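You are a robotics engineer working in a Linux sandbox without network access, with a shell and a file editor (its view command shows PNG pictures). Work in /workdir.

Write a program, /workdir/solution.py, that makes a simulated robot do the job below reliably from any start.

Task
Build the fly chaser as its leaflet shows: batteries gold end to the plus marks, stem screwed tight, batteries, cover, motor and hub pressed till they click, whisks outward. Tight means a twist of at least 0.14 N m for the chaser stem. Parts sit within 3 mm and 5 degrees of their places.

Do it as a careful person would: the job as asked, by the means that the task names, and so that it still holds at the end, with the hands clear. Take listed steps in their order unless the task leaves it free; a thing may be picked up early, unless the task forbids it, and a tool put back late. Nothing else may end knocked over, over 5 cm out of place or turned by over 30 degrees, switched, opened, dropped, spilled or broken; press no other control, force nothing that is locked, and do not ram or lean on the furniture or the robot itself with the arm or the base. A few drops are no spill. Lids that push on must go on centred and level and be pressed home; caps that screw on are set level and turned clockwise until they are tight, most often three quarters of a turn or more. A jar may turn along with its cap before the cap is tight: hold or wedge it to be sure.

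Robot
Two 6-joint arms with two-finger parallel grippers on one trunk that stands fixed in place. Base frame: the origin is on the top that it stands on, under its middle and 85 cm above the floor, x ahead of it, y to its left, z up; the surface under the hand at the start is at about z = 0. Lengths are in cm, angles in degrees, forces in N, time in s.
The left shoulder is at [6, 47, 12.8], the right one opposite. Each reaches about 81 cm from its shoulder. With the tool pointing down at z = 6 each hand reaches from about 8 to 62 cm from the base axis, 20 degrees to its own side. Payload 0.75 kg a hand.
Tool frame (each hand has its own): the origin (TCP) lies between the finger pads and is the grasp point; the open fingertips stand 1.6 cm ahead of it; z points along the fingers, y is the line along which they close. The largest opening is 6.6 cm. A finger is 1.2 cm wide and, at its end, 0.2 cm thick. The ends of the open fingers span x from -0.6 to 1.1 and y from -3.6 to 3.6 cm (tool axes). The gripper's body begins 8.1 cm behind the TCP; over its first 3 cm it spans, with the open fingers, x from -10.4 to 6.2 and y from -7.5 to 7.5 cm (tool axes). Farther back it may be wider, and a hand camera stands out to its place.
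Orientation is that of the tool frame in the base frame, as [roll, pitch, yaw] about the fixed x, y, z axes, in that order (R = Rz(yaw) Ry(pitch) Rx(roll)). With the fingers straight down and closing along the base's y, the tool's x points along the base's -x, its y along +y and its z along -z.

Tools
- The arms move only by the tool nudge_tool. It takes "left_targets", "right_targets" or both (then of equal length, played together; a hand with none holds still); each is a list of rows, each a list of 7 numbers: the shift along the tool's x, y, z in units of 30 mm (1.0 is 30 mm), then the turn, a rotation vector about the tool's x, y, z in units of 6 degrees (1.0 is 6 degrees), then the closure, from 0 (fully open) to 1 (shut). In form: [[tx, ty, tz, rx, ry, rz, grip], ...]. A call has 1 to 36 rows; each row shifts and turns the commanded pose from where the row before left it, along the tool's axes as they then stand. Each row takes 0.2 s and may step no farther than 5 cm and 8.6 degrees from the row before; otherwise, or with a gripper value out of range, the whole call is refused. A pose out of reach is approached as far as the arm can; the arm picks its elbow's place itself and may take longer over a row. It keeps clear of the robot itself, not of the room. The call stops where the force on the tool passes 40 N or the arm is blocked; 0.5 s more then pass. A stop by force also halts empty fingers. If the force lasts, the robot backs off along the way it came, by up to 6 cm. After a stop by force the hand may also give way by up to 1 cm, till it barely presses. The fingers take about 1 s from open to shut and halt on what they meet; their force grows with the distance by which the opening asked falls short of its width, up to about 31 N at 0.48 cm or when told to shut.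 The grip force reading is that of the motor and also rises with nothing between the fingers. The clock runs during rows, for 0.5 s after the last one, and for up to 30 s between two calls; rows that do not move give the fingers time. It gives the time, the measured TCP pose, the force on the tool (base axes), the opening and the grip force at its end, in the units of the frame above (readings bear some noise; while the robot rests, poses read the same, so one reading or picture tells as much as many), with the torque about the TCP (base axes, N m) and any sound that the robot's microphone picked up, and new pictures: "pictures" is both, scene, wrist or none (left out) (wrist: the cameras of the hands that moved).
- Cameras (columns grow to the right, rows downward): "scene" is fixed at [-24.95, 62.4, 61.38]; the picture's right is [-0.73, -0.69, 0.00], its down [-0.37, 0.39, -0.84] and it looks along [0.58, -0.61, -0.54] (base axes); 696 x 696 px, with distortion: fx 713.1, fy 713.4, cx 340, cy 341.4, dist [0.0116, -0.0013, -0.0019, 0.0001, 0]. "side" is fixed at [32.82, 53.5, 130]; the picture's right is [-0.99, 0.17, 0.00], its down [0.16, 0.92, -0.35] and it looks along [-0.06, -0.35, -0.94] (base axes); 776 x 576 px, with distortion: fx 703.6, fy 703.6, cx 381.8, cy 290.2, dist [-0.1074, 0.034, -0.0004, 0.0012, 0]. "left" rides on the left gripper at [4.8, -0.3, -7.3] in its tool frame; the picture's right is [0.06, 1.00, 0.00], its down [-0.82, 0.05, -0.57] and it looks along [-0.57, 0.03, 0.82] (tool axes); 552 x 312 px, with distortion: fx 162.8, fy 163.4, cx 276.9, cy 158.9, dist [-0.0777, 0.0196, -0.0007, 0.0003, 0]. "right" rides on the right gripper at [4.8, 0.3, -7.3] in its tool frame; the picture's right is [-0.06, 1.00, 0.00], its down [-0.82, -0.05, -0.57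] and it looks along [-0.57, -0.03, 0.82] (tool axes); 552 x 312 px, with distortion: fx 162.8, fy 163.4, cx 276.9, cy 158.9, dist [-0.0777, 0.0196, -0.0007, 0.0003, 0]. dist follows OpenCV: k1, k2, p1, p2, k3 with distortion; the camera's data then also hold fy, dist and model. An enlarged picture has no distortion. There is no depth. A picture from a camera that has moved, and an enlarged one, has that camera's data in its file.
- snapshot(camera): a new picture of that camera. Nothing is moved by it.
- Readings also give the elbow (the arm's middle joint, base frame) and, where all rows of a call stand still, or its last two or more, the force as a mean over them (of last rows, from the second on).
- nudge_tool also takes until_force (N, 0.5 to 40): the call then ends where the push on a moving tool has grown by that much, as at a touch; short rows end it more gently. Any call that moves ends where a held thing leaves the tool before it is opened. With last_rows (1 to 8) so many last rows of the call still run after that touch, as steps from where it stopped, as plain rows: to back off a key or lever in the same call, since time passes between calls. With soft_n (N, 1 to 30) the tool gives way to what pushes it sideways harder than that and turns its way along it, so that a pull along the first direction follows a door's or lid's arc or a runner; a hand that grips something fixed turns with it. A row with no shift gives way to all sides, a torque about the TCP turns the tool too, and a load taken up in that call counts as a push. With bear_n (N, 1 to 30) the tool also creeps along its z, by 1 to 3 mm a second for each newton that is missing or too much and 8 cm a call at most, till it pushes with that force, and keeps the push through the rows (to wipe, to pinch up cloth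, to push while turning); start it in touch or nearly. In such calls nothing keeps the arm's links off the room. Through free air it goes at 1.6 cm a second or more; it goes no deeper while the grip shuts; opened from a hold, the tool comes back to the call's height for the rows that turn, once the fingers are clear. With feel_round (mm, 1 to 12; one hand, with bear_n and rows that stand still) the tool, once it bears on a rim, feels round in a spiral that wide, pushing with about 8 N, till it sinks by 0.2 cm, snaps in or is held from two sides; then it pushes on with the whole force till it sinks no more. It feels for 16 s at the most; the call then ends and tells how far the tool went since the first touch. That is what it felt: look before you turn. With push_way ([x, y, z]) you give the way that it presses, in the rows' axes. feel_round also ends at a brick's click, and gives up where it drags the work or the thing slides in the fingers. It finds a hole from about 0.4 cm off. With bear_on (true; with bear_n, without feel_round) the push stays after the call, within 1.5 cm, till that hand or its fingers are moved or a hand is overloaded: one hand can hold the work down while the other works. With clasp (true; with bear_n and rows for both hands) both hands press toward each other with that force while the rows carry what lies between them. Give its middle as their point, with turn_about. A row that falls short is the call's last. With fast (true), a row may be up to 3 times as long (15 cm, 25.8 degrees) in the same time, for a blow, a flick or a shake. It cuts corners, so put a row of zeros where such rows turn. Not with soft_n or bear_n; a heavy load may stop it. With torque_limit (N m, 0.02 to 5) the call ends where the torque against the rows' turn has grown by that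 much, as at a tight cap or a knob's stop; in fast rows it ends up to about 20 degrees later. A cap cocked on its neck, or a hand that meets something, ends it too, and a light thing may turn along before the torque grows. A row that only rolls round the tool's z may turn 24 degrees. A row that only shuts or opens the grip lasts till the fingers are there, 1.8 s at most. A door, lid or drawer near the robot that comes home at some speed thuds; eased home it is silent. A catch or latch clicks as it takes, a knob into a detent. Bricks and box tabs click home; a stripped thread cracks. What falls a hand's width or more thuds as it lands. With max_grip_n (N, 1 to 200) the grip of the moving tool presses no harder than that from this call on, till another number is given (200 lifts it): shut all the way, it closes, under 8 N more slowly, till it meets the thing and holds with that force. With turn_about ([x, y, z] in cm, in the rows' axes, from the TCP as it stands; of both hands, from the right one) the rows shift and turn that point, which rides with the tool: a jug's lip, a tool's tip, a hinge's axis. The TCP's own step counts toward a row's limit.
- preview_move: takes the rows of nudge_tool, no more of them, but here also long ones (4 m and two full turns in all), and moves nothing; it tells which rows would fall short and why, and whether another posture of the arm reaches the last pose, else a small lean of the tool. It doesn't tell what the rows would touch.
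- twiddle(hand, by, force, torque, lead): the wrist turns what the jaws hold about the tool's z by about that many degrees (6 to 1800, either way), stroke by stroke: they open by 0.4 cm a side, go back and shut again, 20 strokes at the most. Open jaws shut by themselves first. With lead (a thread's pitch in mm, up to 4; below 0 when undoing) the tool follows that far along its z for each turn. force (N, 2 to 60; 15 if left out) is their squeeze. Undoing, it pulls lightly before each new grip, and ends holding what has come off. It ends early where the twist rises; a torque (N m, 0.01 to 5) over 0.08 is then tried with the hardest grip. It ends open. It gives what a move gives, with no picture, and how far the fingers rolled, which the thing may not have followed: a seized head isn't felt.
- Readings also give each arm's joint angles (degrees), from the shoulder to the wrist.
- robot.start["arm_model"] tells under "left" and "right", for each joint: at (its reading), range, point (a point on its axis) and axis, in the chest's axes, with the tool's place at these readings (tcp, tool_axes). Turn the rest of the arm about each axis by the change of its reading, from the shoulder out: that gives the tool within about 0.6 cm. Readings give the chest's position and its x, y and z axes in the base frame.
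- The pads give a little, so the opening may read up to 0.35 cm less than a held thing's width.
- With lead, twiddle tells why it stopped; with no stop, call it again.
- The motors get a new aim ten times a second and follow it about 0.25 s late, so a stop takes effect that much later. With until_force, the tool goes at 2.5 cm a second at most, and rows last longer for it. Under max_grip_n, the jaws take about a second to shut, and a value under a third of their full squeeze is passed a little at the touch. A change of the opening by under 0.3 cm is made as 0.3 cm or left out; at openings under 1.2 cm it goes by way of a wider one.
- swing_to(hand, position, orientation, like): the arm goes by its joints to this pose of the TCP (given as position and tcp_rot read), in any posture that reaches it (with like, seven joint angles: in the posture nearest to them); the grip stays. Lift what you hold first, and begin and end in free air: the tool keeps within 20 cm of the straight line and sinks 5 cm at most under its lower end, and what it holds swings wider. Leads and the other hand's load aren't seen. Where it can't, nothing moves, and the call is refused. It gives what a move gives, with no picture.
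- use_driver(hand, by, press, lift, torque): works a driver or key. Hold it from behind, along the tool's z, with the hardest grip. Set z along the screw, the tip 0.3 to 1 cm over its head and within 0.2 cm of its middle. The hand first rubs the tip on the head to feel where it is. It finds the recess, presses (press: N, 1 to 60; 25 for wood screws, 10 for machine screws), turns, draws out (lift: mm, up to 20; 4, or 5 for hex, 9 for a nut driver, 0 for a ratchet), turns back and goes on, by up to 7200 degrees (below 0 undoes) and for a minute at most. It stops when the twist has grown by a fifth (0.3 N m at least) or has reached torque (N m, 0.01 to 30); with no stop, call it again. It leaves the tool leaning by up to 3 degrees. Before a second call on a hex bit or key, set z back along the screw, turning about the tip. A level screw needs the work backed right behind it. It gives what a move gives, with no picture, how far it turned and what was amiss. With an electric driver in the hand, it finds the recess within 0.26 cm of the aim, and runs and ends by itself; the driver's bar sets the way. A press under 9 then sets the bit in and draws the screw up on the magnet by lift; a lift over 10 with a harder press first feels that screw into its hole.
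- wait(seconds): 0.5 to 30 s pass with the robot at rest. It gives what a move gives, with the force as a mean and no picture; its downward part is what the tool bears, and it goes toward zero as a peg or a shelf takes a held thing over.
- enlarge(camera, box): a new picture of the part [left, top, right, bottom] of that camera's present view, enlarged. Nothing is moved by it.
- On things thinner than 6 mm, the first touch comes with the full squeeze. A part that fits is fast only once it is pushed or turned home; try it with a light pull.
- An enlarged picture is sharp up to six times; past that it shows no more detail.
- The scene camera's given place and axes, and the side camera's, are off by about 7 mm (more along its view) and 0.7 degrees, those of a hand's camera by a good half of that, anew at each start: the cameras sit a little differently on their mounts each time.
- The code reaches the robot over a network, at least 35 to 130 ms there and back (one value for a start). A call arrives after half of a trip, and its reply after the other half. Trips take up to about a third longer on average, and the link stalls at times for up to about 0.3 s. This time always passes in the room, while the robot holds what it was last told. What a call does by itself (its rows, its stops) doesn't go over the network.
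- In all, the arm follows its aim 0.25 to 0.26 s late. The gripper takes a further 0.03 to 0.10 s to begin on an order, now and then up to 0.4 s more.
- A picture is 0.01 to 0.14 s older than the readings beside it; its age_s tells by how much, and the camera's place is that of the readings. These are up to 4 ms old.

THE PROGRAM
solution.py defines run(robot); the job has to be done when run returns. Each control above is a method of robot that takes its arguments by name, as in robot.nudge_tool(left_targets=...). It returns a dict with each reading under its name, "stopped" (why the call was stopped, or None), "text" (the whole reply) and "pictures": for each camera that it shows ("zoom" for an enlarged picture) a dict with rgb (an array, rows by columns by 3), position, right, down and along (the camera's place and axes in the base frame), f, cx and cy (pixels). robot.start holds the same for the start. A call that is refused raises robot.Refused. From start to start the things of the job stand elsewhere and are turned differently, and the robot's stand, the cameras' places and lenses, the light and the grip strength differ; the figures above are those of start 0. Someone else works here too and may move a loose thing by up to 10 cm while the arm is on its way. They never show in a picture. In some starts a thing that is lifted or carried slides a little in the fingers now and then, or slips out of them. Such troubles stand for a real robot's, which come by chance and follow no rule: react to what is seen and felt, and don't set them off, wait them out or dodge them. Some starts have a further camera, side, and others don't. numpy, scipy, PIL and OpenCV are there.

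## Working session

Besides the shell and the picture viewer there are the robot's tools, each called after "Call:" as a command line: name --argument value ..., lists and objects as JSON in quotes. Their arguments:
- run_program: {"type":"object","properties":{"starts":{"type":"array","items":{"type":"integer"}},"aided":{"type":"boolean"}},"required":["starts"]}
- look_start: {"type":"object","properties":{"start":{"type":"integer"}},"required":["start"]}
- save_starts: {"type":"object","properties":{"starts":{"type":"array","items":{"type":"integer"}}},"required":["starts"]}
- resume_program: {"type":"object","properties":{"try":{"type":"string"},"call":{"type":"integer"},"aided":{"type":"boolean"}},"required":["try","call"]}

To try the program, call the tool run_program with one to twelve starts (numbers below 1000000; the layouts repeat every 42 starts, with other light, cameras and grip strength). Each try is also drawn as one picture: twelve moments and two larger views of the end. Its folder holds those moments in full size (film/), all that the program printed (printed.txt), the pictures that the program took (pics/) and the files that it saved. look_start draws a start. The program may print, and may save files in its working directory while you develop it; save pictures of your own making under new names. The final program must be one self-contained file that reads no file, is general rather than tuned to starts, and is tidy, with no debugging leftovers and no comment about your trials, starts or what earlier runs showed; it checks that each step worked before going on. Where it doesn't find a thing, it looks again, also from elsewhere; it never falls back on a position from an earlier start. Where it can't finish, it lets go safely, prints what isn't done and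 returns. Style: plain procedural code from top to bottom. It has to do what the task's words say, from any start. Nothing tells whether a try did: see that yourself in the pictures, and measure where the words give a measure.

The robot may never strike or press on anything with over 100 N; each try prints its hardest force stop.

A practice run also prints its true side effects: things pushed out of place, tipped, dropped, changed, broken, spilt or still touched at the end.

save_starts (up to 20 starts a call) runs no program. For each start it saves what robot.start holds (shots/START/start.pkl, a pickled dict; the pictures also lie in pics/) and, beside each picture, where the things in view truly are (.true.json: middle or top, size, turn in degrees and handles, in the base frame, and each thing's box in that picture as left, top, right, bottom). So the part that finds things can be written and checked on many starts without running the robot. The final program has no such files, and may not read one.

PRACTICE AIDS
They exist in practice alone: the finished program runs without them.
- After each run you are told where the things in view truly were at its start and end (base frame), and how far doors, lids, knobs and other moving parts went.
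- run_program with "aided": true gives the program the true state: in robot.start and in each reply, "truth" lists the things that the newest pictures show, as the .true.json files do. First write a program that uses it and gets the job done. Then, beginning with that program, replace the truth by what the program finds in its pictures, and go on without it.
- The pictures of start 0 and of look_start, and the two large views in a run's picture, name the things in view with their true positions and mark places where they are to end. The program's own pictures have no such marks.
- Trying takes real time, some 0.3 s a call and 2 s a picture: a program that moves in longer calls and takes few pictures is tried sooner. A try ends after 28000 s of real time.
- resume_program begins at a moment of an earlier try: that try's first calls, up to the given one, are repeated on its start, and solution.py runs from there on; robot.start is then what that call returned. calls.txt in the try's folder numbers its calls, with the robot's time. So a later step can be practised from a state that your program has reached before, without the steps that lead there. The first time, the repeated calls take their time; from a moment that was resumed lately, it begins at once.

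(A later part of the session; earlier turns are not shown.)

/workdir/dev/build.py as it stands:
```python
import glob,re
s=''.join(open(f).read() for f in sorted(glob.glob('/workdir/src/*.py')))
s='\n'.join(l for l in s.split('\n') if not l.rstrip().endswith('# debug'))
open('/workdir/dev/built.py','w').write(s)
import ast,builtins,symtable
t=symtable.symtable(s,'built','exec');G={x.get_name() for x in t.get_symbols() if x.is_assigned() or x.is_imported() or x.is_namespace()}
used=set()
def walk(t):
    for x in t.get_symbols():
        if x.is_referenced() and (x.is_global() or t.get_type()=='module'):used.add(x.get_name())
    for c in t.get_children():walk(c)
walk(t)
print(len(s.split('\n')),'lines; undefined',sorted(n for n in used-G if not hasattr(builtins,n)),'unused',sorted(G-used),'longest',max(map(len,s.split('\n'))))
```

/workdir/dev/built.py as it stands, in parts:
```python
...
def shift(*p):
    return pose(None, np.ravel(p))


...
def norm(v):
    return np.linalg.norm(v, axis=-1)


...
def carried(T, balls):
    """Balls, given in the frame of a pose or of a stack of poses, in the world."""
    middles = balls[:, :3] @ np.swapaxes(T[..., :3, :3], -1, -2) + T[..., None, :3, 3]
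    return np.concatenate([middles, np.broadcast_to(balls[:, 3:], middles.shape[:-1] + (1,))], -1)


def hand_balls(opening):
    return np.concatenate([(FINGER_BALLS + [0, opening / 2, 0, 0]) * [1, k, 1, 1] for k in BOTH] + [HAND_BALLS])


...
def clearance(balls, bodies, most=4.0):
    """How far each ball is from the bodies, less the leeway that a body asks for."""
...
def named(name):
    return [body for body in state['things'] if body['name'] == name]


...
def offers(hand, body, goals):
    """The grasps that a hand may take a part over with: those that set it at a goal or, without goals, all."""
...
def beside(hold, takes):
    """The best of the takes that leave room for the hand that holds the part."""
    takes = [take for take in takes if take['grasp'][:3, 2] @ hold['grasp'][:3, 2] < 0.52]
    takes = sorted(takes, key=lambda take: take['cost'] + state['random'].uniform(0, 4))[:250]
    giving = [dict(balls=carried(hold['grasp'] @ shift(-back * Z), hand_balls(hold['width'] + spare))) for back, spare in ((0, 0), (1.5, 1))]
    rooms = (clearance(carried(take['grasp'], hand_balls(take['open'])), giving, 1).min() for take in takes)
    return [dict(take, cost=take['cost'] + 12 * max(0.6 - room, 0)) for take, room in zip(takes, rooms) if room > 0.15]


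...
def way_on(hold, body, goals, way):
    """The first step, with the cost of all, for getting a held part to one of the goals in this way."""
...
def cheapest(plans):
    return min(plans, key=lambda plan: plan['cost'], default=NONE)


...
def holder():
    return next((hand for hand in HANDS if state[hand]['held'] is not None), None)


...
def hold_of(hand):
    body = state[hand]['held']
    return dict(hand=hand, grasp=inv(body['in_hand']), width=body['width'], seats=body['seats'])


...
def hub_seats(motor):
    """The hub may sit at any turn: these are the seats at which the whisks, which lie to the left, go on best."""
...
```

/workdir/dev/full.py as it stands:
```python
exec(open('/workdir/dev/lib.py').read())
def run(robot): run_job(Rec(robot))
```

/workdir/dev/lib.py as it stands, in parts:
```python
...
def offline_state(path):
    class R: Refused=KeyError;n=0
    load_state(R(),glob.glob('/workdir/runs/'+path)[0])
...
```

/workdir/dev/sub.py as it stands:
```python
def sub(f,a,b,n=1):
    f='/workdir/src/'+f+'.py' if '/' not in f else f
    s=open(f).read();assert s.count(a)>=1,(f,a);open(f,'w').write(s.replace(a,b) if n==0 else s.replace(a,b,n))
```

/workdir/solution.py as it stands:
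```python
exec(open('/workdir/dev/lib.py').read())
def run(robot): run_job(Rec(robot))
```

View /tmp/p.png

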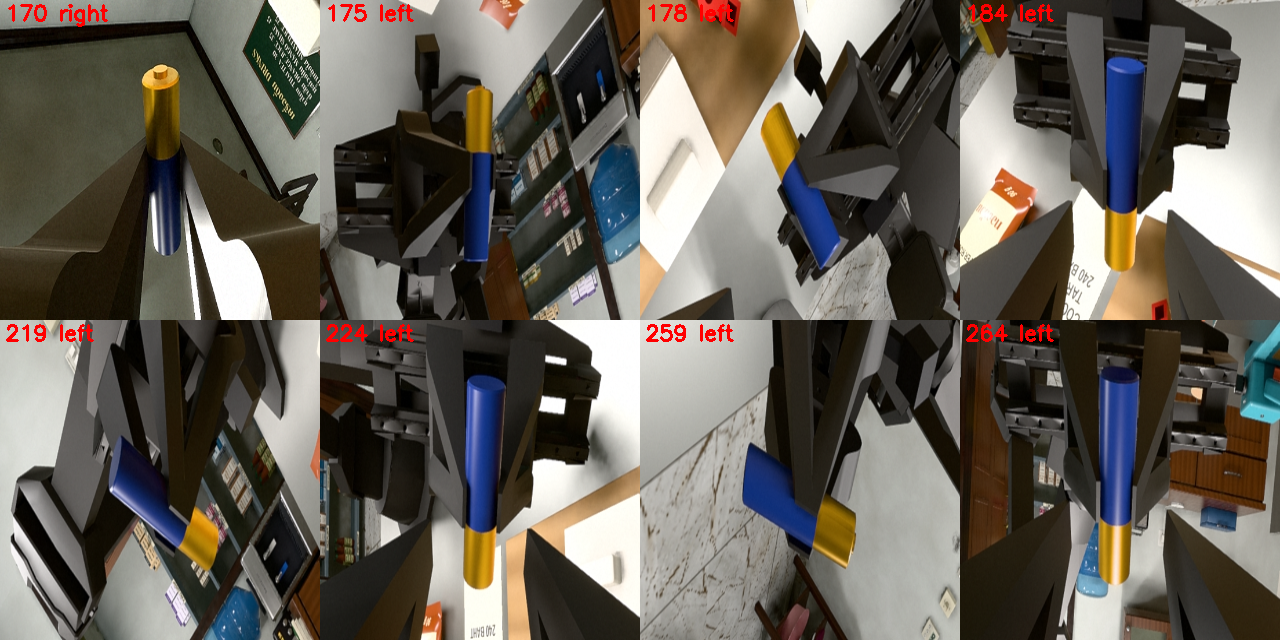

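```bash
cd /workdir && cat > /tmp/t.py <<'EOF'
exec(open('/workdir/dev/lib.py').read())
offline_state('095_start12602/ck_*stock.pkl')
rng=np.random.default_rng(0)
for name in('battery','cover','stem','motor','hub','whisk'):
    body=named(name)[0];takes=offers('left',body,None);seat=[t for t in takes if t['seats']]
    for fi,f in enumerate(GRASPS[name]):
        if not len(f['poses']):continue
        res=[]
        for g in f['poses'][rng.permutation(len(f['poses']))[:5]]:
            hold=dict(hand='right',grasp=g,width=f['width'])
            ok=beside(hold,seat)
            giving=[dict(balls=carried(hold['grasp'] @ shift(-back * Z), hand_balls(hold['width'] + spare))) for back, spare in ((0, 0), (1.5, 1))]
            r=np.array([clearance(carried(t['grasp'],hand_balls(t['width'])),giving[:1],1).min() for t in ok])
            r2=np.array([clearance(carried(t['grasp'],hand_balls(t['width'])),giving,1).min() for t in ok])
            res.append(f"{len(ok)}/{(r>0).sum()}/{(r>.15).sum()}/{(r2>.15).sum()}")
        print(name,fi,*res)
EOF
python3 /tmp/t.py; grep -l "fingers missed" runs/0[6-9]*/log.txt | while read f; do echo $f; grep -B9 "fingers missed" $f | grep "meet\|plan\|shut\|missed" | cut -c1-110 | tr '\n' ';' | cut -c1-420; echo; done
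```

```text
battery 0 28/0/0/0 25/0/0/0 28/0/0/0 33/0/0/0 21/0/0/0
battery 1 29/13/0/0 193/185/135/135 178/148/73/73 39/30/5/5 217/170/93/93
battery 2 203/203/203/203 206/206/206/206
battery 3 231/231/218/218 232/232/230/230 226/226/202/202 229/228/212/212 223/223/221/221
battery 4 234/232/209/209 233/233/231/231 231/223/189/189 232/232/230/230 233/231/205/205
cover 0 0/0/0/0 10/0/0/0 0/0/0/0 0/0/0/0 10/0/0/0
cover 1 0/0/0/0 0/0/0/0 0/0/0/0 0/0/0/0 0/0/0/0
cover 2 96/96/96/96 96/96/96/96 96/96/96/96 96/96/96/96 96/96/96/96
cover 3 96/96/96/96 96/96/96/96 96/96/96/96 96/96/96/96 96/96/96/96
cover 4 44/34/12/12 40/32/10/10 40/4/0/0 40/4/0/0
cover 5 44/34/12/12 40/4/0/0 40/4/0/0 40/32/10/10
stem 0 220/111/79/79 235/155/88/88 217/90/56/56 233/191/117/117 233/197/124/124
stem 1 18/8/8/8 240/239/239/239 70/34/24/24 129/77/63/63 234/234/234/234
motor 0 118/71/43/43 144/76/60/60 184/87/71/71 147/76/60/60 113/62/46/46
motor 1 177/97/83/83 2/0/0/0 33/2/1/1 125/79/70/70 59/30/21/21
hub 0 1/1/1/1 4/4/4/4 2/2/2/2 11/5/5/5 16/8/8/8
hub 1 4/0/0/0 15/11/11/11 2/0/0/0 3/2/2/2 10/0/0/0
hub 2 0/0/0/0 0/0/0/0 0/0/0/0 0/0/0/0 0/0/0/0
hub 3 144/84/76/76 144/100/76/76 144/96/76/76 144/76/76/76 144/76/76/76
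hub 4 50/24/20/20 48/18/18/18 42/18/12/12 76/52/52/52 52/40/22/22
hub 5 48/18/18/18 67/61/61/61 67/37/37/37 49/27/19/19 66/48/48/48
hub 6 82/62/62/62 76/58/58/58 91/68/68/68 60/46/46/46 78/58/58/58
hub 7 81/62/62/62 81/62/62/62 81/63/62/62 78/62/62/62 81/62/62/62
whisk 0 0/0/0/0 1/0/0/0 2/0/0/0 0/0/0/0 3/0/0/0
whisk 1 23/23/23/23 18/18/18/18 23/23/23/23 23/23/23/23 23/23/23/23
whisk 2 15/15/15/15 23/23/23/23 9/9/9/9 5/5/5/5 23/23/23/23
whisk 3 23/23/23/23 23/23/23/23 4/4/4/4 23/23/23/23 23/23/23/23
whisk 4 23/23/23/23 23/23/23/23 23/23/23/23 23/23/23/23 19/19/19/19
whisk 5 0/0/0/0 0/0/0/0 0/0/0/0 0/0/0/0 0/0/0/0
whisk 6 23/23/23/23 23/23/23/23 23/23/23/23 23/23/23/23 23/23/23/23
whisk 7 23/23/23/23 23/23/23/23 23/23/23/23 23/23/23/23 23/23/23/23
whisk 8 23/23/23/23 23/23/23/23 23/23/23/23 23/23/23/23 23/23/23/23
runs/067_start4326/log.txt
1188 plan right direct 12.14 [-0.1   0.92  8.9 ] [-0.21  0.1  -0.97] 2.18 1.8 ;1210 shut 0.0 25.5;1211 TROUBLE the fingers missed the stem;1231 plan right direct 16.46 [-0.12  1.15  4.73] [-0.41  0.09 -0.91] 2.18 1.8 ;1248 shut 0.0 25.1;1249 TROUBLE the fingers missed the stem;1269 plan right direct 23.59 [0.58 1.   9.23] [-0.41 -0.11 -0.91] 2.18 1.8 ;1288 shut 0.0 25.8;1289 TROUBLE the fingers missed the stem;

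runs/067_start4370/log.txt
109 plan left direct 35.87 [0.05 0.   1.21] [ 0.11  0.19 -0.98] 1.44 1.8 ;125 shut 1.92 31.7;126 TROUBLE the fingers missed the battery;185 plan left direct 51.96 [0.44 0.   1.13] [ 0.1   0.18 -0.98] 1.44 1.8 ;201 shut 1.92 31.7;202 TROUBLE the fingers missed the battery;297 plan left direct 28.46 [0.44 0.   1.13] [ 0.1   0.18 -0.98] 1.44 1.8 ;313 shut 1.92 32.2;314 TROUBLE the fingers missed the battery;413 plan lef

runs/068_start4752/log.txt
689 plan left direct 23.94 [-0.58  1.    6.73] [ 0.08  0.39 -0.92] 2.18 1.8 ;707 shut 0.18 32.7;708 TROUBLE the fingers missed the stem;

runs/068_start4843/log.txt
1232 shut 0.09 32.6;1236 meet 35.05 [-0.2   0.   -1.73] [0. 0. 1.];1267 shut 1.29 33.2;1268 TROUBLE the fingers missed the whisk;1323 shut 0.09 32.6;1327 meet 34.34 [ 0.    0.2  -1.73] [0. 0. 1.];1359 shut 1.47 33.0;1360 TROUBLE the fingers missed the whisk;1373 meet 32.12 [-0.2   0.   -1.73] [0. 0. 1.];1405 shut 1.29 32.7;1406 TROUBLE the fingers missed the whisk;1418 meet 33.22 [ 0.    0.2  -1.73] [0. 0. 1.];1453 s

runs/086_start8526/log.txt
938 meet 38.6 [ 3.7  -0.88  1.  ] [0. 1. 0.];975 shut 1.79 33.5;976 TROUBLE the fingers missed the whisk;

runs/095_start12602/log.txt
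160 shut 1.29 32.9;167 meet 22.21 [ 0.2  -0.94  0.54] [ 0.    0.87 -0.5 ];195 shut 2.5 33.3;196 TROUBLE the fingers missed the battery;207 meet 27.15 [ 0.2  -0.94  0.54] [ 0.    0.87 -0.5 ];235 shut 2.54 32.9;236 TROUBLE the fingers missed the battery;247 meet 20.01 [ 0.2  -0.68  0.39] [ 0.    0.87 -0.5 ];276 shut 2.92 32.7;277 TROUBLE the fingers missed the battery;
```

```bash
cd /workdir && cat > /tmp/t.py <<'EOF'
exec(open('/workdir/dev/lib.py').read())
import re
rows=[]
for f in sorted(glob.glob('/workdir/runs/0[6-9]*/log.txt')):
    d=os.path.dirname(f)
    if int(os.path.basename(d)[:3])<66:continue
    lines=open(f).read().split('\n');cks=sorted(glob.glob(d+'/ck_*.pkl'))
    for i,l in enumerate(lines):
        m=re.match(r'(\d+) meet \S+ \[(.*)\] \[(.*)\]',l)
        if not m:continue
        n=int(m[1]);p=np.array(m[2].split(),float);z=np.array(m[3].split(),float)
        nxt=next((x for x in lines[i+1:] if ' shut ' in x or 'TROUBLE' in x),'')
        if ' shut ' not in nxt:continue
        c=[k for k in cks if int(os.path.basename(k).split('_')[1])<=n]
        if not c:continue
        S=pickle.load(open(c[-1],'rb'));h=[h for h in HANDS if S[h]['held'] is not None]
        if not h:continue
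        b=S[h[0]]['held'];name=b['name'];G=inv(b['in_hand'])
        T=[(a@g,fam['width']) for fam in GRASPS[name] for a in ALIKE[name] for g in fam['poses'] if norm((a@g)[:3,3]-p)<.02 and norm((a@g)[:3,2]-z)<.02]
        if not T:continue
        giving=[dict(balls=carried(G,hand_balls(b['width'])))]
        r=[clearance(carried(t,hand_balls(w)),giving,1).min() for t,w in T]
        got=float(nxt.split()[2]);w=T[0][1]
        rows.append((round(float(max(r)),2),name,os.path.basename(d),n,w,got,'MISS' if not .96*w-.33<got<w+.3 else ''))
rows.sort();print(len(rows))
for r in rows:
    if r[0]<.3 or r[-1]:print(*r)
EOF
python3 /tmp/t.py
```

```text
56
-0.25 whisk 086_start8526 938 0.18 1.79 MISS
-0.23 battery 095_start12602 247 1.44 2.92 MISS
-0.18 battery 095_start12602 167 1.44 2.5 MISS
-0.18 battery 095_start12602 207 1.44 2.54 MISS
0.13 battery 071_start5404 226 1.44 1.29 
0.18 battery 073_start5950 289 1.44 1.3 
0.28 battery 086_start8518 166 1.44 1.29 
```

```bash
cd /workdir && cat > /tmp/ed.py <<'EOF'
exec(open('/workdir/dev/sub.py').read())
sub('i_grasp','''    """The best of the takes that leave room for the hand that holds the part."""''','''    """The best of the takes that leave room for the hand that holds the part, both while open and when shut."""''')
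sub('i_grasp','''    rooms = (clearance(carried(take['grasp'], hand_balls(take['open'])), giving, 1).min() for take in takes)
''','''    rooms = (clearance(carried(take['grasp'], np.vstack([hand_balls(take['open']), hand_balls(take['width'])[:FINGERS]])), giving, 1).min()
             for take in takes)
''')
EOF
python3 /tmp/ed.py; cat > /tmp/t.py <<'EOF'
exec(open('/workdir/dev/lib.py').read())
import re
# re-plan from every logged state in which a hand-over followed
for f in sorted(glob.glob('/workdir/runs/0[789]*/log.txt')):
    d=os.path.dirname(f);lines=open(f).read().split('\n');cks=sorted(glob.glob(d+'/ck_*.pkl'))
    if int(os.path.basename(d)[:3])<73:continue
    for l in lines:
        m=re.match(r'(\d+) carry (\w+) (handover|two handovers) (\S+)',l)
        if not m:continue
        c=[k for k in cks if int(os.path.basename(k).split('_')[1])<=int(m[1])]
        if not c:continue
        offline_state(c[-1][len('/workdir/runs/'):]);hand=holder()
        if hand is None:continue
        body=state[hand]['held'];name=body['name'];target=named(JOINTS[name]['on'])[0]
        k=sum(bool(b.get('fixed')) for b in named(name));seats=np.array(hub_seats(target) if name=='hub' else [JOINTS[name]['seats'][k]])
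        plan=dict(NONE,way='relay');t=time.time()
        for way,about in WAYS.items():
            if about['cost']+8<plan['cost']:
                step=way_on(hold_of(hand),body,list(target['T']@seats),way);plan=cheapest([plan,dict(step,way=way,cost=step['cost']+about['cost'])])
        print(os.path.basename(d),m[1],name,m[3],m[4],'->',plan['way'],round(plan['cost'],1),round(time.time()-t),'s',flush=True)
EOF
timeout 570 python3 /tmp/t.py
```

```text
073_start5859 908 whisk two handovers 40.07 -> two handovers 36.2 1 s
073_start5859 945 whisk handover 16.87 -> handover 16.5 0 s
073_start5903 838 whisk handover 14.67 -> handover 17.2 0 s
073_start5903 862 whisk handover 17.24 -> handover 17.2 0 s
073_start5903 888 whisk handover 14.9 -> handover 17.2 0 s
073_start5903 1029 whisk handover 20.26 -> handover 23.6 0 s
073_start5950 289 battery handover 17.08 -> handover 16.8 0 s
073_start6040 130 battery handover 13.83 -> handover 13.9 1 s
0 hub seats [3.57 2.79 1.92 2.97 3.76 4.43 4.89 5.11 5.05 4.78 4.63 4.21]
076_start815134 791 hub handover 19.11 -> handover 15.8 1 s
076_start815134 1045 whisk two handovers 38.17 -> two handovers 36.4 1 s
076_start815134 1084 whisk handover 16.64 -> handover 16.6 0 s
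076_start8403 899 whisk two handovers 42.94 -> two handovers 42.9 1 s
076_start8403 939 whisk handover 16.81 -> handover 16.8 0 s
076_start8421 915 whisk two handovers 31.93 -> two handovers 36.1 1 s
076_start8421 964 whisk handover 16.87 -> handover 17.6 0 s
076_start857619 920 whisk two handovers 39.73 -> two handovers 33.9 1 s
086_start8505 848 whisk two handovers 35.22 -> two handovers 34.5 1 s
086_start8505 898 whisk handover 16.93 -> handover 20.1 0 s
086_start8507 793 whisk handover 20.52 -> handover 21.2 0 s
086_start8507 811 whisk handover 17.54 -> handover 21.2 0 s
086_start8518 166 battery handover 15.9 -> handover 16.6 1 s
086_start8526 130 battery handover 16.0 -> handover 13.6 1 s
086_start8526 922 whisk handover 19.86 -> handover 18.3 0 s
086_start8526 938 whisk two handovers 38.6 -> handover 18.3 0 s
086_start8526 989 whisk handover 21.25 -> handover 18.3 0 s
086_start8526 1077 whisk handover 18.17 -> handover 18.2 0 s
095_start12602 130 battery two handovers 38.6 -> relay 49.6 13 s
095_start12602 167 battery handover 22.21 -> relay 27.0 4 s
095_start12602 207 battery handover 27.15 -> relay 27.0 4 s
095_start12602 247 battery handover 20.01 -> relay 27.0 3 s
095_start12602 414 battery handover 14.93 -> handover 15.2 1 s
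095_start12609 908 whisk handover 18.89 -> handover 21.1 0 s
095_start12616 215 battery handover 16.38 -> handover 16.6 0 s
```

```bash
cd /workdir && python3 dev/build.py && cp dev/built.py dev/sol_096.py && cp dev/full.py solution.py
```

```text
2406 lines; undefined [] unused ['clear_of_hand', 'run'] longest 148
```

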